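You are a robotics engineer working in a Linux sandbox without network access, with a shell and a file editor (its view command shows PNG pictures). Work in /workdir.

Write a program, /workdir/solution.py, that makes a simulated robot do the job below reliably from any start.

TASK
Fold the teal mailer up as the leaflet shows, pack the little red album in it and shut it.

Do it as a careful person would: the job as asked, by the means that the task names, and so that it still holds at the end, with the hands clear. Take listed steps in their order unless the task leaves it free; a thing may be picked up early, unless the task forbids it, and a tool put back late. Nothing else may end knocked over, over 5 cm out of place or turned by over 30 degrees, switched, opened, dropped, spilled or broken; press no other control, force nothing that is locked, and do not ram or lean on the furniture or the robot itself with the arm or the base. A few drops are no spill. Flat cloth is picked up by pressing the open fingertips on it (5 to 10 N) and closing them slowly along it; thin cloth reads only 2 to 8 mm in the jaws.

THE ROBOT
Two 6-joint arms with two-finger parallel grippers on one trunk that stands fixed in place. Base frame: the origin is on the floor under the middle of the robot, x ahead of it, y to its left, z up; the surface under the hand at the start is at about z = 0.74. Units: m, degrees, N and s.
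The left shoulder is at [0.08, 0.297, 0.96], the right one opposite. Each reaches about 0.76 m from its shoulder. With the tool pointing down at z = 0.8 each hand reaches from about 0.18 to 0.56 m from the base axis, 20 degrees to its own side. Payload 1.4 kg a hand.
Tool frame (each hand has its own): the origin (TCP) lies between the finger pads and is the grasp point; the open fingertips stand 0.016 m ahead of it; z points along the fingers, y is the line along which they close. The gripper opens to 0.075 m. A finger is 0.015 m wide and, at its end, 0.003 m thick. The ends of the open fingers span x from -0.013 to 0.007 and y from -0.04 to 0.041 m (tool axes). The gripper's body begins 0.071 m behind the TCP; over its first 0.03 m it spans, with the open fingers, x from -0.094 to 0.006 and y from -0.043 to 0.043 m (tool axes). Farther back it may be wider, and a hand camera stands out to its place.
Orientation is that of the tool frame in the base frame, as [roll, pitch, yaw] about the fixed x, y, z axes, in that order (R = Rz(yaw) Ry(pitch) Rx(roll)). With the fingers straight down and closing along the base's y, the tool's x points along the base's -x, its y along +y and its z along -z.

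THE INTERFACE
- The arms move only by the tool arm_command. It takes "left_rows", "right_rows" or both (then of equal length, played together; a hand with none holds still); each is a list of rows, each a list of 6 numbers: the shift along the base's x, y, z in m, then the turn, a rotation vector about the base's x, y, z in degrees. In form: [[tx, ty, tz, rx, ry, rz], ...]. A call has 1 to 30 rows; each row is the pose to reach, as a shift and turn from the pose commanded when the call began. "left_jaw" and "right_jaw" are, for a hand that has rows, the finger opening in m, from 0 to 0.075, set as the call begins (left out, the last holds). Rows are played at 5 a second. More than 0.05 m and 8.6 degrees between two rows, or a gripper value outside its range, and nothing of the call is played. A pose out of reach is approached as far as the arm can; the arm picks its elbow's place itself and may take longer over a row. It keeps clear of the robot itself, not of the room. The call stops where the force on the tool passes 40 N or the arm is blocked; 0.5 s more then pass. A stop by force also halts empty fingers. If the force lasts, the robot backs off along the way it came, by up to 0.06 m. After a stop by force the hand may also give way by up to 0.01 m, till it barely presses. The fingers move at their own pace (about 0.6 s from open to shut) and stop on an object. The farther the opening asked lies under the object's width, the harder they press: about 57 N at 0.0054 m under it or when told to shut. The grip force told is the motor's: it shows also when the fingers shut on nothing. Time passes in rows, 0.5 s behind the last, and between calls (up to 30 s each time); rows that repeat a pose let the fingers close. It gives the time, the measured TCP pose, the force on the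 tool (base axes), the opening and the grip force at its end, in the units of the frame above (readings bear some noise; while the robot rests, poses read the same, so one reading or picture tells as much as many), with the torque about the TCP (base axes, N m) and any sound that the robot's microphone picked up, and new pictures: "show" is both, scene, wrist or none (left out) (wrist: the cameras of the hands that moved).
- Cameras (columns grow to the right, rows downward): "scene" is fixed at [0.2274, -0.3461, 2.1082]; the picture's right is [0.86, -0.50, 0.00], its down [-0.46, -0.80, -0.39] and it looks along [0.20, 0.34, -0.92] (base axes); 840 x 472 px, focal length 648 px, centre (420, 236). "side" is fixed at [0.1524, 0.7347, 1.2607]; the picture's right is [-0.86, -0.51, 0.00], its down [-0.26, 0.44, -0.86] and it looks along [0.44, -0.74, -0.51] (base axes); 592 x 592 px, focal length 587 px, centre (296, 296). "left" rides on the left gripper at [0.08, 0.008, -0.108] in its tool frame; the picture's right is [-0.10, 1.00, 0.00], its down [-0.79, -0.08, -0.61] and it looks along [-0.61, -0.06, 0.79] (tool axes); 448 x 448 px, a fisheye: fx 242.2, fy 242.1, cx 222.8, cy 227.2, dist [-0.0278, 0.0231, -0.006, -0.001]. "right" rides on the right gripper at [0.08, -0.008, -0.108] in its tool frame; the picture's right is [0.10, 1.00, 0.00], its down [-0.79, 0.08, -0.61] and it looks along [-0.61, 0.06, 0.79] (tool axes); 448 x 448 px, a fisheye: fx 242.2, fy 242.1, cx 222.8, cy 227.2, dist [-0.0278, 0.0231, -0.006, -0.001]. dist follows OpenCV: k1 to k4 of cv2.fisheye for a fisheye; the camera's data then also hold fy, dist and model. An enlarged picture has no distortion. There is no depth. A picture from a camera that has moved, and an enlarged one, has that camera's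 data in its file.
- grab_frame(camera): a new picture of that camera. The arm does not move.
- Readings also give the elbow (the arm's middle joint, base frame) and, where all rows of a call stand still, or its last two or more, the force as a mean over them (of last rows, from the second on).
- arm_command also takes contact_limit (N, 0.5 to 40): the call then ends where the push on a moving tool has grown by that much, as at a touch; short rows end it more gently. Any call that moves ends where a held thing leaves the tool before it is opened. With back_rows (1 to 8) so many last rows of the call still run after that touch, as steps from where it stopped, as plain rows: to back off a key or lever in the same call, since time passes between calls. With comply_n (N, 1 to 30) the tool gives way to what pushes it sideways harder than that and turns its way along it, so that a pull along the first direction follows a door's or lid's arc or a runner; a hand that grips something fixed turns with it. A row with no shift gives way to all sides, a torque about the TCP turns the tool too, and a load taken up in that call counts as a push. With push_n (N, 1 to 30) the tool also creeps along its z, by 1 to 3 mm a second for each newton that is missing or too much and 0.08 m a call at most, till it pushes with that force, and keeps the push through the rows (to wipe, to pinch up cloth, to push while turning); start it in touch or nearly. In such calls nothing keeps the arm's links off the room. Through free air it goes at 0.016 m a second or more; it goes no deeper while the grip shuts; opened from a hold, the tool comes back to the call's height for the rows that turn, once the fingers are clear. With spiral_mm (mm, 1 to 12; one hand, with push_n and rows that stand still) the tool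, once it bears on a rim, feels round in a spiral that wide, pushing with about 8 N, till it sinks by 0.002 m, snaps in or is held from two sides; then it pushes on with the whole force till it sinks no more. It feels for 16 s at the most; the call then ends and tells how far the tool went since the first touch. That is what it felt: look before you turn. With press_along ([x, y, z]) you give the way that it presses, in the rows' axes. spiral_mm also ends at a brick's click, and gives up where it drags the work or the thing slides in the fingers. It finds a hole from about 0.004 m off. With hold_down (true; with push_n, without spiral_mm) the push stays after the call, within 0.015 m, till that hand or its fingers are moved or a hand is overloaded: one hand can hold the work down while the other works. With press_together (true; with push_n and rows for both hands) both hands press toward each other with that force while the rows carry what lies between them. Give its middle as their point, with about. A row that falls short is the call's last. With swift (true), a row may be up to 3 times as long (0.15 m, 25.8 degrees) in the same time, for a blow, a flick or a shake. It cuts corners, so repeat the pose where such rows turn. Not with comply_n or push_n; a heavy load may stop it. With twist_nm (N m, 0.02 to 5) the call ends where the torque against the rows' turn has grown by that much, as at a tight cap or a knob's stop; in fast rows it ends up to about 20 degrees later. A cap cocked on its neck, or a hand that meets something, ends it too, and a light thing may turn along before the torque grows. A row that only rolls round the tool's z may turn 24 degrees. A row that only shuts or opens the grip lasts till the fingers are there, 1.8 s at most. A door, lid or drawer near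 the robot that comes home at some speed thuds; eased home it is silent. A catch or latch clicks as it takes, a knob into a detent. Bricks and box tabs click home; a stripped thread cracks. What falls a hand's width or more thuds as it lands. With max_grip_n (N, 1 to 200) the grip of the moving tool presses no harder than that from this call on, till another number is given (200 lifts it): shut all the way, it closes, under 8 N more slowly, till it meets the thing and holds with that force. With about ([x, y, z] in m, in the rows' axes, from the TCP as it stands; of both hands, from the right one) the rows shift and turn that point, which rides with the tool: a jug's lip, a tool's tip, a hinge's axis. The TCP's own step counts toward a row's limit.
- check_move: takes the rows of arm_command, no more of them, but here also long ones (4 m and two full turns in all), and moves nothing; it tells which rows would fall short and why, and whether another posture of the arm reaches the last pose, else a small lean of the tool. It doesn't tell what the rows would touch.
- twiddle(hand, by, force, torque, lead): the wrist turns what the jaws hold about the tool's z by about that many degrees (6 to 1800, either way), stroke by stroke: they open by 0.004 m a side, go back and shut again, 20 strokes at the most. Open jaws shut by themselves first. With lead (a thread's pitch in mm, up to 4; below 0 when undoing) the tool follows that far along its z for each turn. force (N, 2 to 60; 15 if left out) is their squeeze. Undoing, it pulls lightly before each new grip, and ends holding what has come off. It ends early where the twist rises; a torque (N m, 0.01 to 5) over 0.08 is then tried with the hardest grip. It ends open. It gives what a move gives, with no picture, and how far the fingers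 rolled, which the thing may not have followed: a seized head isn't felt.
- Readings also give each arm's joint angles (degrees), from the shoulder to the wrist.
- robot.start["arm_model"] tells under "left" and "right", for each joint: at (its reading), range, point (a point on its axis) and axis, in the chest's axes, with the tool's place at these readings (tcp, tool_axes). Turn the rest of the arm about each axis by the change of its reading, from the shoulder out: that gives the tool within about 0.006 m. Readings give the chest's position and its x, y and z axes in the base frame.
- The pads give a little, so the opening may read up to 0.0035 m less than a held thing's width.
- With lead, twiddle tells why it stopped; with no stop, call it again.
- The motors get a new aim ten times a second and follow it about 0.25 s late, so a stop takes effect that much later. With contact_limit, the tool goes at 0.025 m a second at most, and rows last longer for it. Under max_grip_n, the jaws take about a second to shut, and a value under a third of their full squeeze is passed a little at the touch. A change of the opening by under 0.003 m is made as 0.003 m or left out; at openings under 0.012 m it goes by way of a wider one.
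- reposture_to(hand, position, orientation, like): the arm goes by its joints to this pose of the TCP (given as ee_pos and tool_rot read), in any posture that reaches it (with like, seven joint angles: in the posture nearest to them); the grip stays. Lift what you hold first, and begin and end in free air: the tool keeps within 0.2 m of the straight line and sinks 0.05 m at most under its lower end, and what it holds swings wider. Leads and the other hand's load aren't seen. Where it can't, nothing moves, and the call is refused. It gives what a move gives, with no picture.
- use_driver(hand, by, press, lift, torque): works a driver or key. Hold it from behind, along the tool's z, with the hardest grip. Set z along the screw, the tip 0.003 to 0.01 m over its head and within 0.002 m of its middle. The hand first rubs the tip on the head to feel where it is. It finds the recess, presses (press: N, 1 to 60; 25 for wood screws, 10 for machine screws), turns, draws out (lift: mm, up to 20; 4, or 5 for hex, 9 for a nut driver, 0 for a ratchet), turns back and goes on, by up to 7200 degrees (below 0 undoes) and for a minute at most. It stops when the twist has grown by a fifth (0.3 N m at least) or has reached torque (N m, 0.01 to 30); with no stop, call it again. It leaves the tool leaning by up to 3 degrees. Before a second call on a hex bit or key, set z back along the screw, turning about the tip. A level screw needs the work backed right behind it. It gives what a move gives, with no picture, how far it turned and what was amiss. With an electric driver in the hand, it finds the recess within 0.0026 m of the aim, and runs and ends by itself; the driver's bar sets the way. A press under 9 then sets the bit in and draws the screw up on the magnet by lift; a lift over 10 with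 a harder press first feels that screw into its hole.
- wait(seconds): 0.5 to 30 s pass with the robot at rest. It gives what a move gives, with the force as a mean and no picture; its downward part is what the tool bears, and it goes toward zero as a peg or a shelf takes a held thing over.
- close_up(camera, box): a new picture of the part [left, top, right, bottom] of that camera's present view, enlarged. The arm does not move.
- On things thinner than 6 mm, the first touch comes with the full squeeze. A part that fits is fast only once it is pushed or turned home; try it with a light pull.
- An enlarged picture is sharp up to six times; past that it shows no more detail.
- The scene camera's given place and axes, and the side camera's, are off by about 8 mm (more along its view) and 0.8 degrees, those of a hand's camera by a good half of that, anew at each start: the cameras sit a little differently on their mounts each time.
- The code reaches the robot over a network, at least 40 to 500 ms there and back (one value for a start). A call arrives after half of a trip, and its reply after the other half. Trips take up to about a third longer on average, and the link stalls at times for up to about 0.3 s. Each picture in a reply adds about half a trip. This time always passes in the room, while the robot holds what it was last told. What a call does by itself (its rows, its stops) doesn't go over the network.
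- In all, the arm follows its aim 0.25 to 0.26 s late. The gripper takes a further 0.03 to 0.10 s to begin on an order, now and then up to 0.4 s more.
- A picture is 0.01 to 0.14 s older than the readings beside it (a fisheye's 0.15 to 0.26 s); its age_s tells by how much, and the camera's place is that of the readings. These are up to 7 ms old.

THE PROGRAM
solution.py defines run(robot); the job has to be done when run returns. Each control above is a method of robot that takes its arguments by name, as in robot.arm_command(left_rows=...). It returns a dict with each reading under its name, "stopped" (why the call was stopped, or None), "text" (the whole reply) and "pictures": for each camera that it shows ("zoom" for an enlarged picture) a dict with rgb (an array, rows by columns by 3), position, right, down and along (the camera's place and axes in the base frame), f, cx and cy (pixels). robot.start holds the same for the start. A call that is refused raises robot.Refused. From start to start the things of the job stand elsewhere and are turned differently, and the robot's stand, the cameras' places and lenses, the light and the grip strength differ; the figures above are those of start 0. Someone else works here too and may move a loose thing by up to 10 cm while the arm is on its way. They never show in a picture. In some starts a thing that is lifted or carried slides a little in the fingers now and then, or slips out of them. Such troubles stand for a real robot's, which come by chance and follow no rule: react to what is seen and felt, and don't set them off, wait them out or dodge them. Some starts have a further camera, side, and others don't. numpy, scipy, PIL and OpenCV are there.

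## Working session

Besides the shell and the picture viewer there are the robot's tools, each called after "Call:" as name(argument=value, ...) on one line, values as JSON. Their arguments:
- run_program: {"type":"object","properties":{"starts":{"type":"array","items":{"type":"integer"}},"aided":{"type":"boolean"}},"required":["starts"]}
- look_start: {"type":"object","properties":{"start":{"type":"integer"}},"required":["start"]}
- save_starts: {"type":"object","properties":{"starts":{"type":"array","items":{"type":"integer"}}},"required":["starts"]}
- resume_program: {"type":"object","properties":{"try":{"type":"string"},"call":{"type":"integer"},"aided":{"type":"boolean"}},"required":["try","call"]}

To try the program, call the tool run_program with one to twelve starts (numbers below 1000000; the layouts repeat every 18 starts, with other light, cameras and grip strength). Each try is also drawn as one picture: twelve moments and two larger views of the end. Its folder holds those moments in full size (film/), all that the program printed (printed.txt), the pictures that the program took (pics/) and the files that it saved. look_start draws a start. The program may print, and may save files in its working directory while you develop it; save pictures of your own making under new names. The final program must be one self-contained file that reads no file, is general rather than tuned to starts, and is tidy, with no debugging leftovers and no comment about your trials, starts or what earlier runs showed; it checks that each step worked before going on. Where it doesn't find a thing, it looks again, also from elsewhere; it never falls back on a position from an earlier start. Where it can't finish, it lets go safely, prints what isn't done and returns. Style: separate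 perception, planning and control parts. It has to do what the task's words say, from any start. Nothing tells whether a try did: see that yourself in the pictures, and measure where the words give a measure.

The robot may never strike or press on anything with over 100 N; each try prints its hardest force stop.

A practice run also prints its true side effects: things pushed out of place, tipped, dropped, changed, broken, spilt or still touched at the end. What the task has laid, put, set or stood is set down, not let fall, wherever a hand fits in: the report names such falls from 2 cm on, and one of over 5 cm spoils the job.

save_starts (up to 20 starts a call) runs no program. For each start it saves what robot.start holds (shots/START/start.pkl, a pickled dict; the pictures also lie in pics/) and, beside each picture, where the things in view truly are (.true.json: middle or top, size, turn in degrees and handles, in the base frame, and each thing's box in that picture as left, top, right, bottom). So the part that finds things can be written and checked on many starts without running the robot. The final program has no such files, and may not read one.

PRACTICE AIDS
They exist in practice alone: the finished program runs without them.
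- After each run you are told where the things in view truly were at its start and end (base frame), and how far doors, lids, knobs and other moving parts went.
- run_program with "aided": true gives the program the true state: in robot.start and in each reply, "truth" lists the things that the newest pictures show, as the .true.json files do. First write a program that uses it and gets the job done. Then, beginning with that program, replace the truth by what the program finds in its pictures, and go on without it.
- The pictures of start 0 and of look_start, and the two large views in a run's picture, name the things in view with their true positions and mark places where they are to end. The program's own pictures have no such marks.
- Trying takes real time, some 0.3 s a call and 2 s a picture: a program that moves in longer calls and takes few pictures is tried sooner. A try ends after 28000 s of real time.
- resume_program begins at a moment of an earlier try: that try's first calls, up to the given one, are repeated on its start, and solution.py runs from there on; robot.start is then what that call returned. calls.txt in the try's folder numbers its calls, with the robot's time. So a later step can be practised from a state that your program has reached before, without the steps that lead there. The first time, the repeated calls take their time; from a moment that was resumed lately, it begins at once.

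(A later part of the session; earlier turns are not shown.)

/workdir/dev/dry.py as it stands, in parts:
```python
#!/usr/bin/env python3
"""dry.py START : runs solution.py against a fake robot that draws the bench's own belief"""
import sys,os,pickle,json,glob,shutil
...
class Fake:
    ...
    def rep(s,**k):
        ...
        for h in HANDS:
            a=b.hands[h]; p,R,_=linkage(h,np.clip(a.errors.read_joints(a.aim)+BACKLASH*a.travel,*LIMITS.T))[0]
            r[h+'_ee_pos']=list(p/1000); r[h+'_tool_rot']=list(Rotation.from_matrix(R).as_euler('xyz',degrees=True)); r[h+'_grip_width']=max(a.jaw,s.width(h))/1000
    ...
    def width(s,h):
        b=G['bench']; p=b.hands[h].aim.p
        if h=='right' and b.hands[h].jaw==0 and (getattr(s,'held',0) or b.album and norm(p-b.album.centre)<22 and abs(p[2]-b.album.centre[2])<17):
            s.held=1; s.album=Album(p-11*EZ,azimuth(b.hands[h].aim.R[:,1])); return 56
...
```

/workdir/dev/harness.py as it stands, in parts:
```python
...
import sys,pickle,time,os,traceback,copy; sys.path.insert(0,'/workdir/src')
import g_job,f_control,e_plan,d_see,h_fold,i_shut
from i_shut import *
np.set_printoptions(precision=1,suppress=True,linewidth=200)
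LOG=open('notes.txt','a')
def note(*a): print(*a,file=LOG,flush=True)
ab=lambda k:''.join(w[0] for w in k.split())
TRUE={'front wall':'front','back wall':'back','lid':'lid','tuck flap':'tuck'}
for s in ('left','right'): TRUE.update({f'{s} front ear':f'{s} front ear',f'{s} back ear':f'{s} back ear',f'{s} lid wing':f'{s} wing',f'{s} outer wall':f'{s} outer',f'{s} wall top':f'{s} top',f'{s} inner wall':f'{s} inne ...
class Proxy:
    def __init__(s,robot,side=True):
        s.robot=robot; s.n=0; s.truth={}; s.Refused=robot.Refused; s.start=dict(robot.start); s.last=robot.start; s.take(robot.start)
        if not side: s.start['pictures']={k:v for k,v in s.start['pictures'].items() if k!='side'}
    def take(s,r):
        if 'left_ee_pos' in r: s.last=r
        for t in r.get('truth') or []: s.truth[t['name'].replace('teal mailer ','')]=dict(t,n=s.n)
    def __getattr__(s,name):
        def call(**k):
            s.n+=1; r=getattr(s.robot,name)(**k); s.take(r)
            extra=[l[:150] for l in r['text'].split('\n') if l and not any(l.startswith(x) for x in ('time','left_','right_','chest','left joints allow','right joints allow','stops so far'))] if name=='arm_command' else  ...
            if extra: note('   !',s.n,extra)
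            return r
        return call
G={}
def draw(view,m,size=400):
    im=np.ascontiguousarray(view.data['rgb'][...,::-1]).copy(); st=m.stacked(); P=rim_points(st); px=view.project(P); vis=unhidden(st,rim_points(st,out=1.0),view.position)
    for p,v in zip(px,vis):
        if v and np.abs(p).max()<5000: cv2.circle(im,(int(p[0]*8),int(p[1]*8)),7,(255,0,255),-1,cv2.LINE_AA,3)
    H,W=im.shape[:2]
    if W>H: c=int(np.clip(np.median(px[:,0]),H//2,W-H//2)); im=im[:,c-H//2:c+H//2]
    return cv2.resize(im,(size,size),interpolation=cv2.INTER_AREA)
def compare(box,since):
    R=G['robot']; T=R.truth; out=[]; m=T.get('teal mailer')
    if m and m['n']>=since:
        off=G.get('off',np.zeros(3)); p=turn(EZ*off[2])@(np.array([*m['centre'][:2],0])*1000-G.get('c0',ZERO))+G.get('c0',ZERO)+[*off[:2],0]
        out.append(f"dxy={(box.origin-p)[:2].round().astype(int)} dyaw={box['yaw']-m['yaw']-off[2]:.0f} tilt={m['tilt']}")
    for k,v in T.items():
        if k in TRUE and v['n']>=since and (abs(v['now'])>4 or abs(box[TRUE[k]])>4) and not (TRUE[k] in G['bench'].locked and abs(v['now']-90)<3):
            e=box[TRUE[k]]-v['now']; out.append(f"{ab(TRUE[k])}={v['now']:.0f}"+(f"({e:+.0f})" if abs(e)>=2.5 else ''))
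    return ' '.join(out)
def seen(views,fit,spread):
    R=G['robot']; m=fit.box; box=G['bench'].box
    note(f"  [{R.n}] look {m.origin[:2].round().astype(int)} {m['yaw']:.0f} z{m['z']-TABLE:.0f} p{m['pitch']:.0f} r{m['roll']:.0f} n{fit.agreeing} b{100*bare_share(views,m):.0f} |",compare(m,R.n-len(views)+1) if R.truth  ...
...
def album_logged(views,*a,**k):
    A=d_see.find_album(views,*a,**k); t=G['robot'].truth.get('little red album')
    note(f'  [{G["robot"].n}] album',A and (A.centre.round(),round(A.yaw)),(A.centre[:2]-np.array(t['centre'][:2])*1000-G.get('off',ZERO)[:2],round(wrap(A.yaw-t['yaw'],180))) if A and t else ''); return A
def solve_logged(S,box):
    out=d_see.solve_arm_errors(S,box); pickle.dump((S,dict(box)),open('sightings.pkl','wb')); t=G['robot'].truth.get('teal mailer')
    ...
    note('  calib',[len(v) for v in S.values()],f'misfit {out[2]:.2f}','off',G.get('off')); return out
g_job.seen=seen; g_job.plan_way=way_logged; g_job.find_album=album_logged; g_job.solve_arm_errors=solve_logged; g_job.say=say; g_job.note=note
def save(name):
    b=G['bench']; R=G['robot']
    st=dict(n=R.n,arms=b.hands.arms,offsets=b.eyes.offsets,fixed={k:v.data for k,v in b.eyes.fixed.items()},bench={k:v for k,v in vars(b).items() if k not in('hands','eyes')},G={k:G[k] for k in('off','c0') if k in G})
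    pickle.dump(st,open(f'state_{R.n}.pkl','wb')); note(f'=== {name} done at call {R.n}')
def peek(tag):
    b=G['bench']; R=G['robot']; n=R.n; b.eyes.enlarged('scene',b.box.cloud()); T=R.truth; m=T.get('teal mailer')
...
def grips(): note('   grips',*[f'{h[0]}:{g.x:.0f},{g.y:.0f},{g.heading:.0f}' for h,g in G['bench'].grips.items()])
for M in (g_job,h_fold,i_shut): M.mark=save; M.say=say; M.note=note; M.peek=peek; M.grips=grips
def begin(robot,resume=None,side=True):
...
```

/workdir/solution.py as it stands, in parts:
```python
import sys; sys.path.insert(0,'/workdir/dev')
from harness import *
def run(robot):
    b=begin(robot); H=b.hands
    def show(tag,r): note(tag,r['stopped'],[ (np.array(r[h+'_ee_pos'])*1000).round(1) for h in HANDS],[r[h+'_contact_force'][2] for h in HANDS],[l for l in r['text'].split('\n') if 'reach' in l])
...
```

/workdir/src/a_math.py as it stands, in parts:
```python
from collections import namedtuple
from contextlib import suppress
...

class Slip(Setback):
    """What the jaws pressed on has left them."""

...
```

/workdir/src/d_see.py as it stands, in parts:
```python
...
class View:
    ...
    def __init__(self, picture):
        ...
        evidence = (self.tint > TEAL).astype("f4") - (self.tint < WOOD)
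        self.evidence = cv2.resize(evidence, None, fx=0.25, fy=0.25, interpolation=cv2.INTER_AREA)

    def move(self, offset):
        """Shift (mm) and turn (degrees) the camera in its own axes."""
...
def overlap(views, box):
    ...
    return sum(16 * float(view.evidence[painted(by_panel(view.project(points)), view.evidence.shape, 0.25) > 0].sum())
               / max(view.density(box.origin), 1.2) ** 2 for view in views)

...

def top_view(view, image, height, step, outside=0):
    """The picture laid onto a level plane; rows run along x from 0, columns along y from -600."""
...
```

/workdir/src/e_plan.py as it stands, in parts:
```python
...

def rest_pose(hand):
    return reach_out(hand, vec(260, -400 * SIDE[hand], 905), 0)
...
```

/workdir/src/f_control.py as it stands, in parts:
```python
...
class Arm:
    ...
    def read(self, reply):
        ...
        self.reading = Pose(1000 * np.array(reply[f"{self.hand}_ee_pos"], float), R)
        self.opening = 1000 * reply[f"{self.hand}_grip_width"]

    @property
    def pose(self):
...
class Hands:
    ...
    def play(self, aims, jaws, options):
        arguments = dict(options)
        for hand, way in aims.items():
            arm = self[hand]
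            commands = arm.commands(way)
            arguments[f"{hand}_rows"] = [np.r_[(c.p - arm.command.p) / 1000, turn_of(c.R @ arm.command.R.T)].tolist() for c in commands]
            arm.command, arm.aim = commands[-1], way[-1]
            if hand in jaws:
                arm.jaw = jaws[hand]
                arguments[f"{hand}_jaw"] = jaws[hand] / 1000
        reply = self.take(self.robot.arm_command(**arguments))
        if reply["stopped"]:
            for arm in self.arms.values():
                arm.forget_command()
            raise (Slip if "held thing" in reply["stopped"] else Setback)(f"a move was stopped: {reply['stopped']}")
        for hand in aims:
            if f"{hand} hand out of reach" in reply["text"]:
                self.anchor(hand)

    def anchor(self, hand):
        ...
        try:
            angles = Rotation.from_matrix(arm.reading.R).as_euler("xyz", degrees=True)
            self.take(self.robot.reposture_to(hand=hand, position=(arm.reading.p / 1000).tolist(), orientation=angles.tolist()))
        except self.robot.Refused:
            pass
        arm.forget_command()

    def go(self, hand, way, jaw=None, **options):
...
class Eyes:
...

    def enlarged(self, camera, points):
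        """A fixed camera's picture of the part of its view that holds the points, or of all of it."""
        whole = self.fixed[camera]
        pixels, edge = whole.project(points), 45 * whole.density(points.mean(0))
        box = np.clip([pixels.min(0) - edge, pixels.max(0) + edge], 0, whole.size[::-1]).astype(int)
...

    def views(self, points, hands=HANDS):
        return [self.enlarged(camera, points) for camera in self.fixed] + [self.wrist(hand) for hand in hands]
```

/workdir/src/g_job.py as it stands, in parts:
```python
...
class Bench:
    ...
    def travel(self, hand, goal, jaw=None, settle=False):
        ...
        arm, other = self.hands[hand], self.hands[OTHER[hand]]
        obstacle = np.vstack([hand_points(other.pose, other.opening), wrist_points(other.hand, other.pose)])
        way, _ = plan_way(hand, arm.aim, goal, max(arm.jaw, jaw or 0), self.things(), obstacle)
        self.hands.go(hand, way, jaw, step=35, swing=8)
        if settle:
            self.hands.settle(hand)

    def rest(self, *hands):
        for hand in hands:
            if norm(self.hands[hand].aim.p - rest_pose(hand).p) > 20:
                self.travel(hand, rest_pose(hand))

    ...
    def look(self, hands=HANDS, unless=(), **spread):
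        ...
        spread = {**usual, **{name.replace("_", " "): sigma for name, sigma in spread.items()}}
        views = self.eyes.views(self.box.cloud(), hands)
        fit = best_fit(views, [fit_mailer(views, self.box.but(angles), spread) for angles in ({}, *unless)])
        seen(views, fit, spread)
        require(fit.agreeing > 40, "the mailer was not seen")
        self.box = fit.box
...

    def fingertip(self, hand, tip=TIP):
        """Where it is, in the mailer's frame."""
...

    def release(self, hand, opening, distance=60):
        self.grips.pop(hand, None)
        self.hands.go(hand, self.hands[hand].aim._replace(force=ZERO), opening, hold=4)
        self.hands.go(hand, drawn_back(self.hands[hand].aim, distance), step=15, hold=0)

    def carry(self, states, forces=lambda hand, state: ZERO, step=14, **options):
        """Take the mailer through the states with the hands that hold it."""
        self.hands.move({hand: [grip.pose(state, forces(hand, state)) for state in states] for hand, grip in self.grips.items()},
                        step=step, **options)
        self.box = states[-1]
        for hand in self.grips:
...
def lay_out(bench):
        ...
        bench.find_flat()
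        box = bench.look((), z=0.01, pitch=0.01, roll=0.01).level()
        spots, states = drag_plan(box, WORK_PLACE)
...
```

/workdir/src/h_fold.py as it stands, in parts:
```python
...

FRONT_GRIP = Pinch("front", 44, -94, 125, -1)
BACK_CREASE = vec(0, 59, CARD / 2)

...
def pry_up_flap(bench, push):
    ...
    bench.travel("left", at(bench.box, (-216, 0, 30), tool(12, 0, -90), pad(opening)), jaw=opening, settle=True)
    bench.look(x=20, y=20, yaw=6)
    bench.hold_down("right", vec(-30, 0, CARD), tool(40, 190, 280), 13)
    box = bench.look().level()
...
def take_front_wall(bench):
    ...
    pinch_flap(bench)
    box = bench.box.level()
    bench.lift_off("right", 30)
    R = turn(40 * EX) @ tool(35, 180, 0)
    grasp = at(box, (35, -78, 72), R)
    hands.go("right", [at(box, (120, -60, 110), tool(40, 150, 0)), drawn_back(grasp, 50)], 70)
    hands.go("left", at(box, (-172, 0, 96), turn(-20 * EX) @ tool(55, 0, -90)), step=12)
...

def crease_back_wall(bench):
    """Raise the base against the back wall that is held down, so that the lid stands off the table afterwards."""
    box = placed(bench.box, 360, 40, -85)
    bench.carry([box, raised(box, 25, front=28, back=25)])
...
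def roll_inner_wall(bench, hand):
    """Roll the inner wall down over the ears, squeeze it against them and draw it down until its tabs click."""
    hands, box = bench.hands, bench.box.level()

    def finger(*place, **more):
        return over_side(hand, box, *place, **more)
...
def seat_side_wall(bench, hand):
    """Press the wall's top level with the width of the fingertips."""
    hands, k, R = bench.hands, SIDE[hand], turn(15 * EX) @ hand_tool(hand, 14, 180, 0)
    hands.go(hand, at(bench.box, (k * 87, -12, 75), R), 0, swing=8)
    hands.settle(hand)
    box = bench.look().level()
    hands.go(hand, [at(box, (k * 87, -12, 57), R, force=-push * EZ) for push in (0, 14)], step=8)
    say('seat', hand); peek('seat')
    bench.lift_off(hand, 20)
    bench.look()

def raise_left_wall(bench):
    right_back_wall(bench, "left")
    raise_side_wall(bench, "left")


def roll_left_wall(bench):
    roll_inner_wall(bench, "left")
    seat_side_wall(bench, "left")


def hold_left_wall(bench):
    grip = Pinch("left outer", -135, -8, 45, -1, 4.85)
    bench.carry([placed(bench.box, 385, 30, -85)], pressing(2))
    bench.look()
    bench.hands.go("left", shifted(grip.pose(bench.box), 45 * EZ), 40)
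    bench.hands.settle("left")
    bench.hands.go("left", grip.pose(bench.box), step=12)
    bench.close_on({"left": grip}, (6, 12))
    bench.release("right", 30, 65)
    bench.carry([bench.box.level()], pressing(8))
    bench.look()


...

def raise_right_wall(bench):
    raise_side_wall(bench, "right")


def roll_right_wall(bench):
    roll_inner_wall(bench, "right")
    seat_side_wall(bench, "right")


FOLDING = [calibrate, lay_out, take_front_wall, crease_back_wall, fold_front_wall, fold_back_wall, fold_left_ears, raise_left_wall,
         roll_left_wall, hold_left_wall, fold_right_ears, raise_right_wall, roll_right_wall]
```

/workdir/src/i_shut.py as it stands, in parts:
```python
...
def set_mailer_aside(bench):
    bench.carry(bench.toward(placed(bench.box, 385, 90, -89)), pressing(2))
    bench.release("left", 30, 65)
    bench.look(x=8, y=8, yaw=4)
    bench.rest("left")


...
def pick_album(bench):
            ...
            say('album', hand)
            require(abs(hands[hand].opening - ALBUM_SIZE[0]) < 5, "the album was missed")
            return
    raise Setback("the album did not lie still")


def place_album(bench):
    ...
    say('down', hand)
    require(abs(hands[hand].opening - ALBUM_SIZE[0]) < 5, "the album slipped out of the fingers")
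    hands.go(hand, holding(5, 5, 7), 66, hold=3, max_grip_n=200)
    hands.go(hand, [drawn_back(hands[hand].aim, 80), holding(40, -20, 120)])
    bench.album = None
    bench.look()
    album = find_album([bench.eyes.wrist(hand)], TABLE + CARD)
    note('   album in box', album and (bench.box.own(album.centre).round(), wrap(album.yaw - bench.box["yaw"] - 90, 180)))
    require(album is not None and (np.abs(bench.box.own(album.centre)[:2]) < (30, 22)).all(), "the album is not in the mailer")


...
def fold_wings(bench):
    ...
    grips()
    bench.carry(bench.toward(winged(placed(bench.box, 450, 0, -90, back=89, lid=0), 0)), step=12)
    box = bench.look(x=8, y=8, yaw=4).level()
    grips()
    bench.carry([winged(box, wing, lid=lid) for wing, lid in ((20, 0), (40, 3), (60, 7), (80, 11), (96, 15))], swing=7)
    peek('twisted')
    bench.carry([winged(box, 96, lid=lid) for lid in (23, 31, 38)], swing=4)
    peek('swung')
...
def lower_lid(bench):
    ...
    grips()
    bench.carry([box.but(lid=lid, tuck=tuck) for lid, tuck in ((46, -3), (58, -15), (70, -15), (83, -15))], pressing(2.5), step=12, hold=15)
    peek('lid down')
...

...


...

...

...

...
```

```bash
cd /workdir; sed 's/array//g; s/  */ /g' runs/100_start3/notes.txt | cut -c1-420
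```

```text
press None [([352. , 196.8, 757.6]), ([ 345.7, -331.7, 778.7])] [18.6, -0.2] []
stop stopped in row 11 (right hand): the force on the tool passed its limit at 44 N (the readings are from after the stop); the commanded pose is now the measured one [([352.3, 196.9, 758.5]), ([ 348.2, -332.3, 753.6])] [3.2, 8.8] []
wait None [([352.3, 196.9, 758.7]), ([ 348. , -332. , 753.9])] [2.9, 6.5] []
up None [([346.2, 199. , 788.7]), ([ 344.9, -331.9, 758.8])] [-1.0, -1.4] []
press None [([348.4, 201.6, 757.2]), ([ 342.5, -327.4, 780.4])] [28.5, -0.9] []
stop stopped in row 11 (right hand): the force on the tool passed its limit at 44 N (the readings are from after the stop); the commanded pose is now the measured one [([348.6, 200.6, 758.6]), ([ 346. , -329.1, 754.3])] [3.9, 7.4] []
wait None [([348.5, 200.6, 758.8]), ([ 345.8, -329.1, 754.6])] [1.6, 6.2] []
up None [([342. , 203.2, 790. ]), ([ 344.3, -328.9, 760.3])] [-0.7, -1.1] []
before None [([350.7, 201.8, 859.5]), ([ 348.9, -330. , 858.9])] [-1.6, -0.6] []
short None [([356.4, 234.4, 863.7]), ([ 570.5, -335.9, 871.5])] [0.1, -1.3] ['right hand out of reach, approached as far as the arm can: row 7 (row 7: joint 4 at its end (1 is at the shoulder); short by 0.027 m and 0.0 degrees)']
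zero None [([356.3, 234.6, 863.7]), ([ 584. , -336.7, 848.3])] [-0.4, -4.4] []
```

```bash
cd /workdir; cp -r src /tmp/src_097; python - <<'E'
def edit(p,*pairs):
    s=open(p).read()
    for a,b in pairs:
        assert s.count(a)==1,(p,s.count(a),a)
        s=s.replace(a,b)
    open(p,'w').write(s)
edit('src/a_math.py',('from collections import','import re\nfrom collections import'),
('''class Slip(Setback):
    """What the jaws pressed on has left them."""''','''class Halt(Setback):
    """A move ended early, but without a knock."""'''))
edit('src/d_see.py',
('''        self.evidence = cv2.resize(evidence, None, fx=0.25, fy=0.25, interpolation=cv2.INTER_AREA)
''','''        self.evidence = cv2.resize(evidence, None, fx=0.25, fy=0.25, interpolation=cv2.INTER_AREA)
        self.scale = 1.0
'''),
("               / max(view.density(box.origin), 1.2) ** 2 for view in views)","               / view.scale ** 2 for view in views)"),
('''def top_view(''','''def relocate(views, box):
    """The place where the mailer fits best, if it has been moved as it is."""
    return Mailer(search(lambda m: overlap(views, Mailer(m)), box, dict(x=30, y=30, yaw=12), (1, 1, 0.5, 0.5, 0.25, 0.12)))


def top_view('''))
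edit('src/e_plan.py',('''def rest_pose(''','''def above_table(pose, opening):
    """Raised as far as is needed to keep the hand off the table."""
    return shifted(pose, max(0, TABLE + 7 - hand_points(pose, opening)[:, 2].min()) * EZ)


def rest_pose('''))
edit('src/f_control.py',
('''        self.opening = 1000 * reply[f"{self.hand}_grip_width"]
''','''        self.opening = 1000 * reply[f"{self.hand}_grip_width"]
        self.posture = [float(angle) for angle in reply[f"{self.hand}_joint angles"]]
'''),
('''        arguments = dict(options)
        for hand, way in aims.items():
            arm = self[hand]
            commands = arm.commands(way)
            arguments[f"{hand}_rows"] = [np.r_[(c.p - arm.command.p) / 1000, turn_of(c.R @ arm.command.R.T)].tolist() for c in commands]
            arm.command, arm.aim = commands[-1], way[-1]
            if hand in jaws:
                arm.jaw = jaws[hand]
                arguments[f"{hand}_jaw"] = jaws[hand] / 1000
        reply = self.take(self.robot.arm_command(**arguments))
        if reply["stopped"]:
            for arm in self.arms.values():
                arm.forget_command()
            raise (Slip if "held thing" in reply["stopped"] else Setback)(f"a move was stopped: {reply['stopped']}")
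        for hand in aims:
            if f"{hand} hand out of reach" in reply["text"]:
                self.anchor(hand)
''','''        arguments, commands = dict(options), {hand: self[hand].commands(way) for hand, way in aims.items()}
        for hand, way in commands.items():
            start = self[hand].command
            arguments[f"{hand}_rows"] = [np.r_[(pose.p - start.p) / 1000, turn_of(pose.R @ start.R.T)].tolist() for pose in way]
            if hand in jaws:
                self[hand].jaw = jaws[hand]
                arguments[f"{hand}_jaw"] = jaws[hand] / 1000
        try:
            reply = self.take(self.robot.arm_command(**arguments))
        except self.robot.Refused as refusal:
            raise Setback(f"a move was refused: {refusal}") from refusal
        if reason := reply["stopped"]:
            for arm in self.arms.values():
                arm.forget_command()
            raise (Halt if "held thing" in reason or "blocked" in reason else Setback)(reason)
        short = {hand: int(row) for hand, row in re.findall(r"(left|right) hand out of reach[^:]*: row (\\d+)", reply["text"])}
        last = min(short.values(), default=0) - 1
        for hand in aims:
            self[hand].command, self[hand].aim = commands[hand][last], aims[hand][last]
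        for hand in short:
            self.anchor(hand)
        if short:
            raise Halt(f"the {' and '.join(short)} hand fell short")
'''),
('''        try:
            angles = Rotation.from_matrix(arm.reading.R).as_euler("xyz", degrees=True)
            self.take(self.robot.reposture_to(hand=hand, position=(arm.reading.p / 1000).tolist(), orientation=angles.tolist()))
        except self.robot.Refused:
            pass
''','''        angles = Rotation.from_matrix(arm.reading.R).as_euler("xyz", degrees=True).tolist()
        with suppress(self.robot.Refused):
            self.take(self.robot.reposture_to(hand=hand, position=(arm.reading.p / 1000).tolist(), orientation=angles, like=arm.posture))
'''),
("def enlarged(self, camera, points):","def enlarged(self, camera, points, border=45):"),
("whole.project(points), 45 * whole","whole.project(points), border * whole"),
('''    def views(self, points, hands=HANDS):
        return [self.enlarged(camera, points) for camera in self.fixed] + [self.wrist(hand) for hand in hands]
''','''    def views(self, box, hands=HANDS, border=45):
        views = [self.enlarged(camera, box.cloud(), border) for camera in self.fixed] + [self.wrist(hand) for hand in hands]
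        for view in views:
            view.scale = max(view.density(box.origin), 1.2)
        return views
'''))
edit('src/g_job.py',
('''        obstacle = np.vstack([hand_points(other.pose, other.opening), wrist_points(other.hand, other.pose)])
        way, _ = plan_way(hand, arm.aim, goal, max(arm.jaw, jaw or 0), self.things(), obstacle)
        self.hands.go(hand, way, jaw, step=35, swing=8)
        if settle:
            self.hands.settle(hand)
''','''        obstacle = np.vstack([hand_points(other.pose, other.opening), wrist_points(other.hand, other.pose)])
        for room in (25, 45, 70):
            with suppress(Halt):
                way, _ = plan_way(hand, arm.aim, goal, max(arm.jaw, jaw or 0), self.things(), obstacle, room)
                self.hands.go(hand, way, jaw, step=35, swing=8)
                if settle:
                    self.hands.settle(hand)
                return
        raise Setback(f"the {hand} hand found no way")
'''),
('''        views = self.eyes.views(self.box.cloud(), hands)
        fit = best_fit(views, [fit_mailer(views, self.box.but(angles), spread) for angles in ({}, *unless)])
        seen(views, fit, spread)
''','''        guesses = [self.box.but(angles) for angles in ({}, *unless)]
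        views = self.eyes.views(self.box, hands)
        fit = best_fit(views, [fit_mailer(views, guess, spread) for guess in guesses])
        if fit.agreeing < 150 or bare_share(views, fit.box) > 0.22:
            seen(views, fit, spread)
            views = self.eyes.views(self.box, hands, 160)
            guesses += [relocate(views, guess) for guess in guesses]
            fit = best_fit(views, [fit_mailer(views, guess, {**spread, "x": 10, "y": 10, "yaw": 6}) for guess in guesses])
        seen(views, fit, spread)
'''),
('''    def fingertip(''','''    def confirm(self):
        """Look again after the hands have travelled to the loose mailer."""
        before, box = self.box, self.look(x=10, y=10, yaw=6)
        require(norm(box.origin - before.origin) < 15 and abs(box["yaw"] - before["yaw"]) < 8, "the mailer was moved")
        return box

    def fingertip('''),
('''    def release(self, hand, opening, distance=60):
        self.grips.pop(hand, None)
        self.hands.go(hand, self.hands[hand].aim._replace(force=ZERO), opening, hold=4)
        self.hands.go(hand, drawn_back(self.hands[hand].aim, distance), step=15, hold=0)
''','''    def let_go(self, hand, opening):
        self.grips.pop(hand, None)
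        self.hands.go(hand, self.hands[hand].aim._replace(force=ZERO), opening, hold=4, max_grip_n=200)

    def release(self, hand, opening, distance=60):
        self.let_go(hand, opening)
        self.hands.go(hand, drawn_back(self.hands[hand].aim, distance), step=15, hold=0)

    def withdraw(self, hand):
        """From wherever the hand is to its resting place."""
        arm = self.hands[hand]
        arm.contact = TIP
        if norm(arm.aim.p - rest_pose(hand).p) > 20:
            with suppress(Halt):
                self.release(hand, min(75, arm.opening + 20) if arm.opening > 1.2 else 0, 50)
            self.rest(hand)
        self.grips.pop(hand, None)
'''),
('''        self.hands.move({hand: [grip.pose(state, forces(hand, state)) for state in states] for hand, grip in self.grips.items()},
                        step=step, **options)
''','''        self.hands.move({hand: [above_table(grip.pose(state, forces(hand, state)), 3) for state in states]
                         for hand, grip in self.grips.items()}, step=step, **options)
'''),
("box = bench.look((), z=0.01, pitch=0.01, roll=0.01).level()","box = bench.look((), z=0.01, pitch=0.01, roll=0.01, left_top=8).level()"))
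edit('src/h_fold.py',
('''FRONT_GRIP = Pinch("front", 44, -94, 125, -1)
''','''FRONT_GRIP = Pinch("front", 46, -88, 123, -1)
WALL_GRIP = Pinch("left outer", -135, -8, 45, -1, 4.85)
'''),
('''    bench.look(x=20, y=20, yaw=6)
    bench.hold_down("right"''','''    bench.confirm()
    bench.hold_down("right"'''),
("grasp = at(box, (35, -78, 72), R)","grasp = drawn_back(at(box, (35, -78, 72), R), 7)"),
('''def crease_back_wall(''','''def hold_front_wall(bench):
    """Take the front wall again if the right hand has lost it."""
    if "right" in bench.grips:
        return

    def grasp(back):
        box = bench.box.level()
        steep = FRONT_GRIP.pose(box.but(front=max(70, box["front"])))
        return above_table(drawn_back(FRONT_GRIP.pose(box), back)._replace(R=steep.R), 50)

    bench.travel("right", grasp(55), jaw=50, settle=True)
    bench.confirm()
    bench.hands.go("right", grasp(0), step=10)
    bench.close_on({"right": FRONT_GRIP})
    bench.carry([bench.box.level().but(front=max(60, bench.box["front"]))], pressing(2))
    bench.look(x=10, y=10, yaw=6, front=6)


def crease_back_wall('''),
('''    box = bench.box

    def finger(angle,''','''    box = bench.box
    if box[ear] > 65:
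        return

    def finger(angle,'''),
('''    """Press the wall's top level with the width of the fingertips."""
    hands, k, R = bench.hands, SIDE[hand], turn(15 * EX) @ hand_tool(hand, 14, 180, 0)
    hands.go(hand, at(bench.box, (k * 87, -12, 75), R), 0, swing=8)
    hands.settle(hand)
    box = bench.look().level()
    hands.go(hand, [at(box, (k * 87, -12, 57), R, force=-push * EZ) for push in (0, 14)], step=8)
    say('seat', hand); peek('seat')
''','''    """Press the inner edge of the wall's top down with the fingertips."""
    hands = bench.hands
    hands.grip({hand: 0})
    box = bench.look().level()
    for out in (83, 86, 89):
        hands.go(hand, over_side(hand, box, out, 65, 0), hold=1)
        hands.settle(hand)
        hands.go(hand, [over_side(hand, box, out, 57, 0, force=(0, -push)) for push in (0, 12)], step=8)
        say('seat', hand); peek('seat')
        hands.go(hand, over_side(hand, box, out, 57, 0), hold=0)
'''),
('''    grip = Pinch("left outer", -135, -8, 45, -1, 4.85)
    bench.carry([placed(bench.box, 385, 30, -85)], pressing(2))
    bench.look()
    bench.hands.go("left", shifted(grip.pose(bench.box), 45 * EZ), 40)
    bench.hands.settle("left")
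    bench.hands.go("left", grip.pose(bench.box), step=12)
    bench.close_on({"left": grip}, (6, 12))
    bench.release("right", 30, 65)
    bench.carry([bench.box.level()], pressing(8))
    bench.look()
''','''    """Hand the mailer over to the left hand, unless that holds it already."""
    if "left" in bench.grips:
        return
    if "right" in bench.grips:
        bench.carry([placed(bench.box, 390, 30, -85)], pressing(2))
    bench.travel("left", shifted(WALL_GRIP.pose(bench.box), 50 * EZ), jaw=40, settle=True)
    bench.hands.go("left", WALL_GRIP.pose(bench.confirm()), step=12)
    bench.close_on({"left": WALL_GRIP}, (6, 12))
    if "right" in bench.grips:
        bench.release("right", 30, 65)
    bench.carry(bench.toward(placed(bench.box, 390, 30, -85)), pressing(2))
    bench.carry([bench.box], pressing(8))
    bench.look(x=8, y=8, yaw=4)
'''))
s=open('src/h_fold.py').read(); s=s[:s.index('\n\nFOLDING =')]
s=s.replace('''def raise_left_wall(bench):
    right_back_wall(bench, "left")
    raise_side_wall(bench, "left")


def roll_left_wall(bench):
    roll_inner_wall(bench, "left")
    seat_side_wall(bench, "left")
''','''def fold_side_wall(bench, hand):
    if f"{hand} outer" not in bench.locked:
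        right_back_wall(bench, hand)
        raise_side_wall(bench, hand)
        mark('raise')
        roll_inner_wall(bench, hand)
        seat_side_wall(bench, hand)


def fold_left_wall(bench):
    fold_side_wall(bench, "left")
''').replace('''def raise_right_wall(bench):
    raise_side_wall(bench, "right")


def roll_right_wall(bench):
    roll_inner_wall(bench, "right")
    seat_side_wall(bench, "right")
''','''def fold_right_wall(bench):
    fold_side_wall(bench, "right")
''')
open('src/h_fold.py','w').write(s)
edit('src/i_shut.py',
('''    bench.carry(bench.toward(placed(bench.box, 385, 90, -89)), pressing(2))
    bench.release("left", 30, 65)
    bench.look(x=8, y=8, yaw=4)
    bench.rest("left")
''','''    goal = placed(bench.box, 390, 90, -89)
    if bench.grips or norm(bench.box.origin - goal.origin) > 25 or abs(bench.box["yaw"] - goal["yaw"]) > 8:
        hold_left_wall(bench)
        bench.carry(bench.toward(goal), pressing(2))
        bench.let_go("left", 30)
        bench.lift_off("left", 60)
        bench.rest("left")
        bench.look(x=8, y=8, yaw=4)
'''),
('''            require(abs(hands[hand].opening - ALBUM_SIZE[0]) < 5, "the album was missed")
            return
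    raise Setback("the album did not lie still")
''','''            require(holds_album(bench), "the album was missed")
            return
    raise Setback("the album did not lie still")


def holds_album(bench):
    return bench.hands["right"].jaw == 0 and abs(bench.hands["right"].opening - ALBUM_SIZE[0]) < 5
'''),
('''    bench.look(x=20, y=20, yaw=6)
    hands.go(hand, [holding(205''','''    bench.confirm()
    hands.go(hand, [holding(205'''),
('''    require(abs(hands[hand].opening - ALBUM_SIZE[0]) < 5, "the album slipped out of the fingers")
''','''    require(holds_album(bench), "the album slipped out of the fingers")
'''),
('''    hands.go(hand, [drawn_back(hands[hand].aim, 80), holding(40, -20, 120)])
    bench.album = None
    bench.look()
    album = find_album([bench.eyes.wrist(hand)], TABLE + CARD)
    note('   album in box', album and (bench.box.own(album.centre).round(), wrap(album.yaw - bench.box["yaw"] - 90, 180)))
    require(album is not None and (np.abs(bench.box.own(album.centre)[:2]) < (30, 22)).all(), "the album is not in the mailer")
''','''    hands.go(hand, drawn_back(hands[hand].aim, 80), hold=0)


def album_is_packed(bench):
    """Look into the mailer from above."""
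    bench.travel("right", at(bench.box.level(), (40, -20, 130), turn(12 * EX) @ tool(12, 180, 0)), jaw=66)
    box = bench.look(x=10, y=10, yaw=6)
    album = find_album([bench.eyes.wrist("right")], TABLE + CARD)
    note('   album in box', album and (box.own(album.centre).round(), wrap(album.yaw - box["yaw"] - 90, 180)))
    return album is not None and (np.abs(box.own(album.centre)[:2]) < (35, 25)).all()


def pack_album(bench):
    """Carry the album over; if that fails with it still in the fingers, it is put back."""
    hands = bench.hands
    if bench.album is None and album_is_packed(bench):
        return
    pick_album(bench)
    grasp, bench.album = hands["right"].aim, None
    try:
        place_album(bench)
    except Setback:
        if holds_album(bench):
            pose = hands["right"].aim._replace(force=ZERO)
            height = (TABLE + 100 - pose.p[2]) * EZ if norm(pose.p - grasp.p) > 40 else ZERO
            hands.go("right", [shifted(pose, height), shifted(grasp, (pose.p[2] - grasp.p[2]) * EZ + height), grasp], step=15)
        raise
    require(album_is_packed(bench), "the album is not in the mailer")
'''),
('''    bench.look(x=20, y=20, yaw=6)
    hands.move({hand: WING''','''    bench.confirm()
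    hands.move({hand: WING'''),
("placed(bench.box, 450, 0, -90, back=89, lid=0)","placed(bench.box, 462, 0, -90, back=89, lid=0)"),
("placed(box, 450 - 45 * t,","placed(box, 462 - 55 * t,"),
("tool(48, -15, -160)","tool(54, -28, -170)"),
('''    with suppress(Slip):
''','''    with suppress(Halt):
'''),
('''    lid = bench.box["lid"]
    bench.travel("left", backstop(bench.box.level(), 85), jaw=0)
''','''    lid = bench.box["lid"]
    if bench.box["tuck"] > 40:
        return
    bench.travel("left", backstop(bench.box.level(), 85), jaw=0)
'''),
('lid = bench.look()["lid"]','lid = bench.confirm()["lid"]'),
('''    bench.travel("right", shifted(on_edge(box["lid"], box["tuck"], 15, 75, off=12), 25 * EZ), jaw=75, settle=True)
    box = bench.look().level()
''','''    if box["tuck"] > 68:
        return
    lean_lid(bench)
    box = ready_backstop(bench)
    bench.travel("right", shifted(on_edge(box["lid"], box["tuck"], 15, 75, off=12), 25 * EZ), jaw=75, settle=True)
    box = bench.confirm().level()
'''),
('''(57, 72, 18, 75, 3.5), (55, 100, 24, 75, 4.3), (55, 118, 26, 60, 3.5), (55, 130, 30, 46, 1), (55, 146, 38, 31, 0),
                  (55, 128, 30, 48, 0.5), (55, 100, 24, 66, 1), (55, 82, 20, 75, 0)):''','''(57, 72, 18, 75, 3.5), (56, 100, 24, 75, 4.3), (58, 118, 26, 60, 3.5), (59, 130, 30, 46, 1),
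                  (59, 146, 38, 31, 0), (59, 125, 30, 70, 0)):'''),
('''    hands.go("right", [on_edge(55, 80, 20, 75, off=8), shifted(on_edge(55, 80, 20, 75, off=8), 30 * EZ)], step=12)
    bench.box = box.but(lid=52, tuck=77)
    bench.look(unless=[dict(lid=60, tuck=48)],''','''    hands.go("right", shifted(drawn_back(hands["right"].aim, 20), 30 * EZ), step=8)
    bench.box = box.but(lid=50, tuck=77)
    bench.look(unless=[dict(lid=60, tuck=48), dict(lid=33, tuck=77)],'''),
('''    lid, tuck = box["lid"], box["tuck"]
    hands.go("right", on_flap(lid, tuck, 56, off=14), 56, step=12)
    hands.settle("right")
    box = bench.look().level()
    hands.go("left", backstop(box), step=10)
''','''    if tuck_is_in(box):
        return
    lean_lid(bench)
    box = ready_backstop(bench)
    bench.travel("right", shifted(on_flap(box["lid"], box["tuck"], 56, off=16), 20 * EZ), jaw=56, settle=True)
    box = bench.confirm().level()
    lid, tuck = box["lid"], box["tuck"]
    hands.move({"left": backstop(box), "right": on_flap(lid, tuck, 56, off=14)}, step=10)
    hands.settle("right")
'''),
('''    require(bench.box["tuck"] > 87 and bench.box["lid"] > 66, "the tuck''','''    require(tuck_is_in(bench.box), "the tuck'''),
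('''def bend_tuck(''','''def ready_backstop(bench):
    box = bench.box.level()
    if norm(bench.hands["left"].aim.p - backstop(box).p) > 25:
        bench.travel("left", backstop(box, 85), jaw=0)
    return box


def on_lid(box, lid, push=0, off=0):
    inward = along(lid + 90)
    R = turn(np.interp(lid, (30, 70), (-15, 10)) * EX) @ tool(0, 0, 0)
    return at(box, LID_CREASE + 95 * along(lid) - (off + CARD / 2) * inward, R, force=push * inward)


def lean_lid(bench):
    """Bring a lid that has risen down to half shut."""
    box = bench.box.level()
    if box["lid"] < 44:
        bench.travel("right", on_lid(box, box["lid"], off=25), jaw=0, settle=True)
        bench.hands.go("right", [on_lid(box, box["lid"]), on_lid(box, 48, 0.5), on_lid(box, 58, 0.5), on_lid(box, 56, off=30)], step=6)
        bench.box = box.but(lid=55)
        bench.look(x=10, y=10, yaw=6, lid=8)


def tuck_is_in(box):
    return box["lid"] > 66 and tuck_point(box["lid"], box["tuck"], 46.3)[1] > -60


def bend_tuck('''),
('''    bench.travel("left", backstop(bench.box.level(), 85), jaw=0)
    bench.travel("right", wedge''','''    ready_backstop(bench)
    bench.travel("right", wedge'''),
('''    def on_lid(lid, push=0, off=0):
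        inward = along(lid + 90)
        return at(box, LID_CREASE + 95 * along(lid) - (off + CARD / 2) * inward, turn(10 * EX) @ tool(0, 0, 0), force=push * inward)

    hands.go("left", backstop(box, 95, 70), step=15, hold=0)
    hands.go("right", on_lid(box["lid"], off=20), 0)
    hands.go("right", [on_lid(box["lid"]), on_lid(80, 3), on_lid(90, 5), on_lid(90, 7)], step=8, hold=10)
''','''    bench.withdraw("left")
    bench.travel("right", on_lid(box, box["lid"], off=20), jaw=0, settle=True)
    box = bench.confirm().level()
    hands.go("right", [on_lid(box, box["lid"]), on_lid(box, max(80, box["lid"]), 3), on_lid(box, 90, 5), on_lid(box, 90, 7)], step=8, hold=10)
'''),
("    hands, box = bench.hands, bench.box.level()\n\n    bench.withdraw","    hands, box = bench.hands, bench.box.level()\n    bench.withdraw"))
s=open('src/i_shut.py').read(); open('src/i_shut.py','w').write(s[:s.index('\n\nSHUTTING =')])
open('src/j_run.py','w').write('''from i_shut import *

STAGES = [
    ("measure the arms", calibrate),
    ("lay the blank out", lay_out, take_front_wall),
    ("crease the back wall", hold_front_wall, crease_back_wall),
    ("fold the front wall", hold_front_wall, fold_front_wall),
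    ("fold the back wall", hold_front_wall, fold_back_wall),
    ("fold the left side", hold_front_wall, fold_left_ears, fold_left_wall),
    ("change hands", hold_left_wall),
    ("fold the right side", hold_left_wall, fold_right_ears, fold_right_wall),
    ("pack the album", set_mailer_aside, pack_album),
    ("fold the lid's wings in", fold_wings, lower_lid),
    ("tuck the lid in", bend_tuck, overfold_tuck, enter_tuck, press_lid),
]
ATTEMPTS = 4


def recover(bench, before, holders):
    """Take the hands away, but for one that held the mailer before and still does, and see how things stand."""
    for hand in HANDS:
        if hand not in holders or hand not in bench.grips or bench.hands[hand].opening < 1.2:
            bench.withdraw(hand)
    if before is None:
        return
    expected = bench.box
    if bench.grips:
        bench.carry([before.level()], pressing(2))
    bench.box = bench.box.level().but({name: expected[name] for name in HINGES})
    loose = [name for name in HINGES if name not in bench.locked]
    bench.look(unless=[{name: before[name] for name in loose}], x=20, y=20, yaw=10, **dict.fromkeys(loose, 10))


def carry_out(bench, steps):
    before, holders = bench.box, set(bench.grips)
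    for attempt in range(ATTEMPTS):
        try:
            if attempt:
                recover(bench, before, holders)
                mark('recover')
            for step in steps:
                step(bench)
                mark(step.__name__)
            return
        except Setback as setback:
            note('SETBACK', step.__name__, setback)
            if attempt == ATTEMPTS - 1:
                raise


def run(robot):
    bench = Bench(robot)
    for index, (_, *steps) in enumerate(STAGES):
        try:
            carry_out(bench, steps)
        except Setback as setback:
            print(f"Not done, because {setback}:", "; ".join(goal for goal, *_ in STAGES[index:]))
            break
    for hand in HANDS:
        with suppress(Setback):
            bench.withdraw(hand)
''')
edit('dev/harness.py',("import g_job,f_control,e_plan,d_see,h_fold,i_shut\nfrom i_shut import *","import g_job,f_control,e_plan,d_see,h_fold,i_shut,j_run\nfrom j_run import *"),
("for M in (g_job,h_fold,i_shut):","for M in (g_job,h_fold,i_shut,j_run):"),
("    b=G['bench']; R=G['robot']\n    st=dict","    b=G['bench']; R=G['robot']\n    if G.get('saved')==R.n: return\n    G['saved']=R.n\n    st=dict"),
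("else '''); return A" if 0 else "if A and t else ''); return A","if A and t else '')\n    pickle.dump(([({k:(cv2.imencode('.png',x)[1] if k=='rgb' else x) for k,x in v.data.items()},v.position,v.axes) for v in views],a,t,G.get('off')),open(f'album_{G[\"robot\"].n:04d}.pkl','wb')); return A"),
("g_job.find_album=album_logged;","g_job.find_album=i_shut.find_album=album_logged;"))
open('dev/harness.py','a').write('''def stages(robot,first=0,last=99,resume=None,side=True,extra=()):
    b=begin(robot,resume,side)
    for _,*S in list(extra)+STAGES[first:last]:
        try: carry_out(b,S)
        except Setback as e: note('GAVE UP',e,'at call',G['robot'].n); break
        except Exception: note(traceback.format_exc()[-900:]); return
    if last>=len(STAGES):
        for h in HANDS:
            with suppress(Setback): b.withdraw(h)
''')
open('solution.py','w').write('''import sys; sys.path.insert(0,'/workdir/dev')
from harness import *
def run(robot): stages(robot)
''')
E
python dev/dry.py 3 3 | grep -vE "\{'[lr]:[lr]?[a-z]{1,2}': [0-9]+(, '[lr]:[lr]?[a-z]{1,2}': [0-9]+)*\}"; grep -E "SETB|GAVE|Error" /tmp/dry/notes.txt
```

```text
  [573] press r [ -1 -27 102] e=[ 0 10 47] F=[ 0 -1 -1] w=2.2
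  [574] peek press: 
=== press_lid done at call 580
call 137: trunk 10  crease_back_wall:109
call 185: {'r:wrist': 9, 'r:f': 2, 'r:rfe': 0, 'r:ro': 1} fold_back_wall:158
call 336: {'r:ri': 5, 'r:wrist': 15} roll_inner_wall:254
call 338: {'r:wrist': 5, 'r:rt': 2, 'r:ri': 1} roll_inner_wall:256
call 340: {'r:wrist': 5, 'r:rt': 3, 'r:ri': 0} roll_inner_wall:259
call 342: {'r:rt': 4, 'r:ri': 0, 'r:wrist': 5} roll_inner_wall:265
call 343: {'r:wrist': 6, 'r:rt': 0, 'r:ri': 1} roll_inner_wall:266
call 344: {'r:wrist': 10} roll_inner_wall:267
call 403: {'r:wrist': 5} place_album:66
call 404: {'r:wrist': 3} place_album:67
call 405: {'r:wrist': 3, 'r:l': 4} place_album:70
call 406: {'r:wrist': 8} place_album:71
call 456: trunk 2  lower_lid:138
call 457: trunk 15  lower_lid:139
calls 580 63s
```

```bash
cd /workdir; sed -n 41,90p dev/dry.py
```

```text
        im[painted([cv2.convexHull(v.project(album_corners(b.album or s.album)).astype('f4'))[:,0]],(H,W))>0]=(150,50,45)
        d['rgb']=im; return d
    def grab_frame(s,camera): return s.rep(pictures={camera:s.picture(camera)})
    def close_up(s,camera,box): return s.rep(pictures={'zoom':s.picture(camera,box)})
    def __getattr__(s,n): return lambda **k:s.rep()
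play=Hands.play
def checked(self,aims,jaws,options):
    b=G['bench']; worst=[99]*4; n=max(map(len,aims.values())); near={}
    for i in sorted(set(list(range(0,n,3))+[n-1])):
        P={}
        for h in HANDS:
            w=aims[h][i] if h in aims else self[h].aim; P[h]=hand_points(w,jaws.get(h,self[h].jaw)); L=(P[h]-w.p)@w.R
            worst[1]=min(worst[1],trunk_gap(P[h])); worst[2]=min(worst[2],margin(h,w)); worst[3]=min(worst[3],P[h][L[:,2]<-15][:,2].min()-TABLE)
            if i==n-1 and b.box is not None and h in aims:
                for k,(R,t) in b.box.frames().items():
                    q=(P[h][L[:,2]<-25]-t)@R; q=q[panel_at(q)==list(PANELS).index(k)]
                    if len(q) and np.abs(q[:,2]-1.5).min()<6: near[h[0]+':'+ab(k)]=round(np.abs(q[:,2]-1.5).min())
            if b.box is not None and (dw:=cKDTree(b.box.cloud()).query(wrist_points(h,w))[0].min())<15: near[h[0]+':wrist']=round(dw)
            P[h]=np.vstack([P[h],wrist_points(h,w)])
        worst[0]=min(worst[0],cKDTree(P['left']).query(P['right'])[0].min())
    out=[f'{t} {v:.0f}' for t,v,lim in zip(('hands','trunk','joint','table'),worst,(20,15,4,6)) if v<lim]
    if out or near: print(f'call {G["robot"].n+1}:',*out,near or '',[f.name+':'+str(f.lineno) for f in traceback.extract_stack() if f.filename.split('/')[-1][:2] in ('h_','i_','so')][-1])
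    play(self,aims,jaws,options)
Hands.play=checked
import solution
t=time.time(); solution.run(Fake()); print('calls',G['robot'].n,f'{time.time()-t:.0f}s'); os.system("grep -v ' look \\|\\] album' notes.txt | tail -%s"%(sys.argv[2] if len(sys.argv)>2 else 20))
```

```bash
cd /workdir; python - <<'E'
s=open('dev/dry.py').read()
s=s.replace("    play(self,aims,jaws,options)\n","    G['aims']={h:w[-1] for h,w in aims.items()}; play(self,aims,jaws,options); G['aims']={}\n").replace("a.errors.read_joints(a.aim)","a.errors.read_joints(G.get('aims',{}).get(h,a.aim))").replace("p=b.hands[h].aim.p\n","p=G.get('aims',{}).get(h,b.hands[h].aim).p\n").replace("zip(('hands','trunk','joint','table'),worst,(20,15,4,6))","zip(('hands','trunk','joint','table'),worst,(30,28,4,6))")
open('dev/dry.py','w').write(s)
E
python dev/dry.py 3 3 | grep -E "hands|trunk|joint|table|calls|press"; grep -E "SETB|GAVE|Error" /tmp/dry/notes.txt
```

```text
  [534] press r [ -1 -37  55] e=[0 0 0] F=[ 0 -1 -1] w=2.2
  [535] peek press: 
=== press_lid done at call 541
call 118: trunk 22  take_front_wall:75
call 119: trunk 22  take_front_wall:76
call 124: trunk 24  take_front_wall:79
call 144: trunk 12  crease_back_wall:117
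call 145: trunk 12  crease_back_wall:118
call 411: hands 16  fold_wings:119
call 413: hands 18  fold_wings:121
call 441: joint 0  lower_lid:142
calls 541 55s
```

```bash
cd /workdir; sed -i 's/box = placed(bench.box, 360, 40, -85)/box = placed(bench.box, 372, 40, -85)/' src/h_fold.py; cat > /tmp/t.py <<'E'
import sys; sys.path.insert(0,'/workdir/src')
from j_run import *
np.set_printoptions(precision=0,suppress=True,linewidth=200)
B=flat_mailer(462,0,-90).but({k:90 for k in HINGES},lid=0,tuck=0)
def body(h,p,o): return np.vstack([hand_points(p,o),wrist_points(h,p)])
for hd in (42,36,30):
  G={h:Pinch(f"{h} wing", SIDE[h] * 110, 192.3, -90 - hd * SIDE[h], SIDE[h]) for h in HANDS}
  for wing,lid in ((0,0),(40,3),(60,7),(80,11),(96,15),(96,38),(92,38)):
    b=winged(B,wing,lid=lid); P={h:G[h].pose(b) for h in HANDS}; A=body('right',P['right'],3); L=body('left',P['left'],3); d,j=cKDTree(L).query(A); i=d.argmin()
    p=P['right']; H=hand_points(p,3); H=H[((H-p.p)@p.R)[:,2]<-25]; c=winged(b,wing).cloud()
    print(hd,wing,lid,d[i].round(),(A[i]-p.p)@p.R,joints('right',p),'box',cKDTree(c).query(H)[0].min().round())
  break
for t,x,y,yaw,lid,tuck in ((0,462,0,-90,83,-15),(0,462,0,-90,62,-10),(.4,440,2,-77,52,-5),(1,407,5,-58,52,-5)):
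    p=TUCK_GRIP._replace(x=50,y=258).pose(winged(B,88,lid=lid,tuck=tuck,x=x,y=y,yaw=yaw)); print(t,lid,joints('right',p),trunk_gap(body('right',p,3)).round())
E
python /tmp/t.py
```

```text
42 0 0 158.0 [-94.   2. -58.] [ 14.  46.  67.  55.  41. -72.] box 10.0
42 40 3 117.0 [-94.  43. -71.] [ 20.  25. 106.   8.  19. -24.] box 10.0
42 60 7 95.0 [-94.  43. -71.] [ 26.  21. 117.  -6.   1.  -5.] box 10.0
42 80 11 81.0 [-94.  43. -71.] [ 32.  21. 120. -12. -19.  13.] box 10.0
42 96 15 18.0 [-104.   68. -168.] [ 38.  24. 120. -12. -34.  28.] box 10.0
42 96 38 49.0 [-118.   52. -172.] [ 44.  37. 139. -70. -47.  15.] box 10.0
42 92 38 66.0 [-121.   47. -171.] [ 43.  37. 140. -73. -44.  11.] box 10.0
0 83 [ 55.  39. 149. -75. -29. -69.] 2.0
0 62 [ 49.  15. 140. -29. -18. -61.] 104.0
0.4 52 [ 41.   7. 140. -18.   1. -71.] 141.0
1 52 [ 33.   4. 143. -13.  21. -89.] 132.0
```

```bash
cd /workdir; sed -n 142p src/i_shut.py; python - <<'E'
exec(open('/dev/stdin').read()) if 0 else None
def edit(p,*pairs):
    s=open(p).read()
    for a,b in pairs:
        assert s.count(a)==1,(p,s.count(a),a)
        s=s.replace(a,b)
    open(p,'w').write(s)
open('/workdir/dev/ed.py','w').write('''def edit(p,*pairs):
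    p='/workdir/'+p; s=open(p).read()
    for a,b in pairs:
        assert s.count(a)==1,(p,s.count(a),a)
        s=s.replace(a,b)
    open(p,'w').write(s)
''')
edit('src/i_shut.py',("(80, 11), (96, 15))], swing=7)","(80, 11), (90, 16))], swing=7)"),
("[winged(box, 96, lid=lid) for lid in (23, 31, 38)]","[winged(box, wing, lid=lid) for wing, lid in ((94, 23), (96, 31), (96, 38))]"),
('''    bench.carry([box.but(lid=lid, tuck=tuck) for lid, tuck in ((46, -3), (58, -15), (70, -15), (83, -15))], pressing(2.5), step=12, hold=15)
''','''    with suppress(Halt):
        bench.carry([box.but(lid=lid, tuck=tuck) for lid, tuck in ((46, -3), (58, -15), (70, -15), (82, -17))], pressing(2.5), step=12, hold=15)
'''))
E
cat > /tmp/t.py <<'E'
import sys; sys.path.insert(0,'/workdir/src')
from j_run import *
np.set_printoptions(precision=0,suppress=True,linewidth=200)
B=flat_mailer(462,0,-90).but({k:90 for k in HINGES},lid=0,tuck=0)
def body(h,p,o): return np.vstack([hand_points(p,o),wrist_points(h,p)])
for lid,tuck in ((38,0),(46,-3),(58,-15),(70,-15),(82,-17),(82,-22)):
    p=TUCK_GRIP._replace(x=50,y=258).pose(winged(B,88,lid=lid,tuck=tuck)); print(lid,joints('right',p),trunk_gap(body('right',p,3)).round())
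p=drawn_back(TUCK_GRIP.pose(winged(B,88,lid=52,tuck=-5,x=407,y=5,yaw=-58)),50); print(joints('right',p))
p=drawn_back(WING_GRIPS['left'].pose(winged(B,92,lid=38)),55); print(joints('left',p),trunk_gap(body('left',p,36)).round())
E
python /tmp/t.py
```

```text
    bench.carry([box.but(lid=lid, tuck=tuck) for lid, tuck in ((46, -3), (58, -15), (70, -15), (83, -15))], pressing(2.5), step=12, hold=15)
38 [ 41.  13. 119.   5.  -5. -59.] 205.0
46 [ 43.  11. 128.  -6.  -9. -59.] 173.0
58 [ 45.  12. 132. -11. -11. -58.] 150.0
70 [ 51.  19. 144. -39. -20. -62.] 75.0
82 [ 54.  35. 149. -67. -28. -67.] 13.0
82 [ 53.  29. 147. -56. -24. -64.] 32.0
[ 28.  -9. 145.  -2.  25. -93.]
[-51.  30. 149. -73.  51. -14.] 28.0
```

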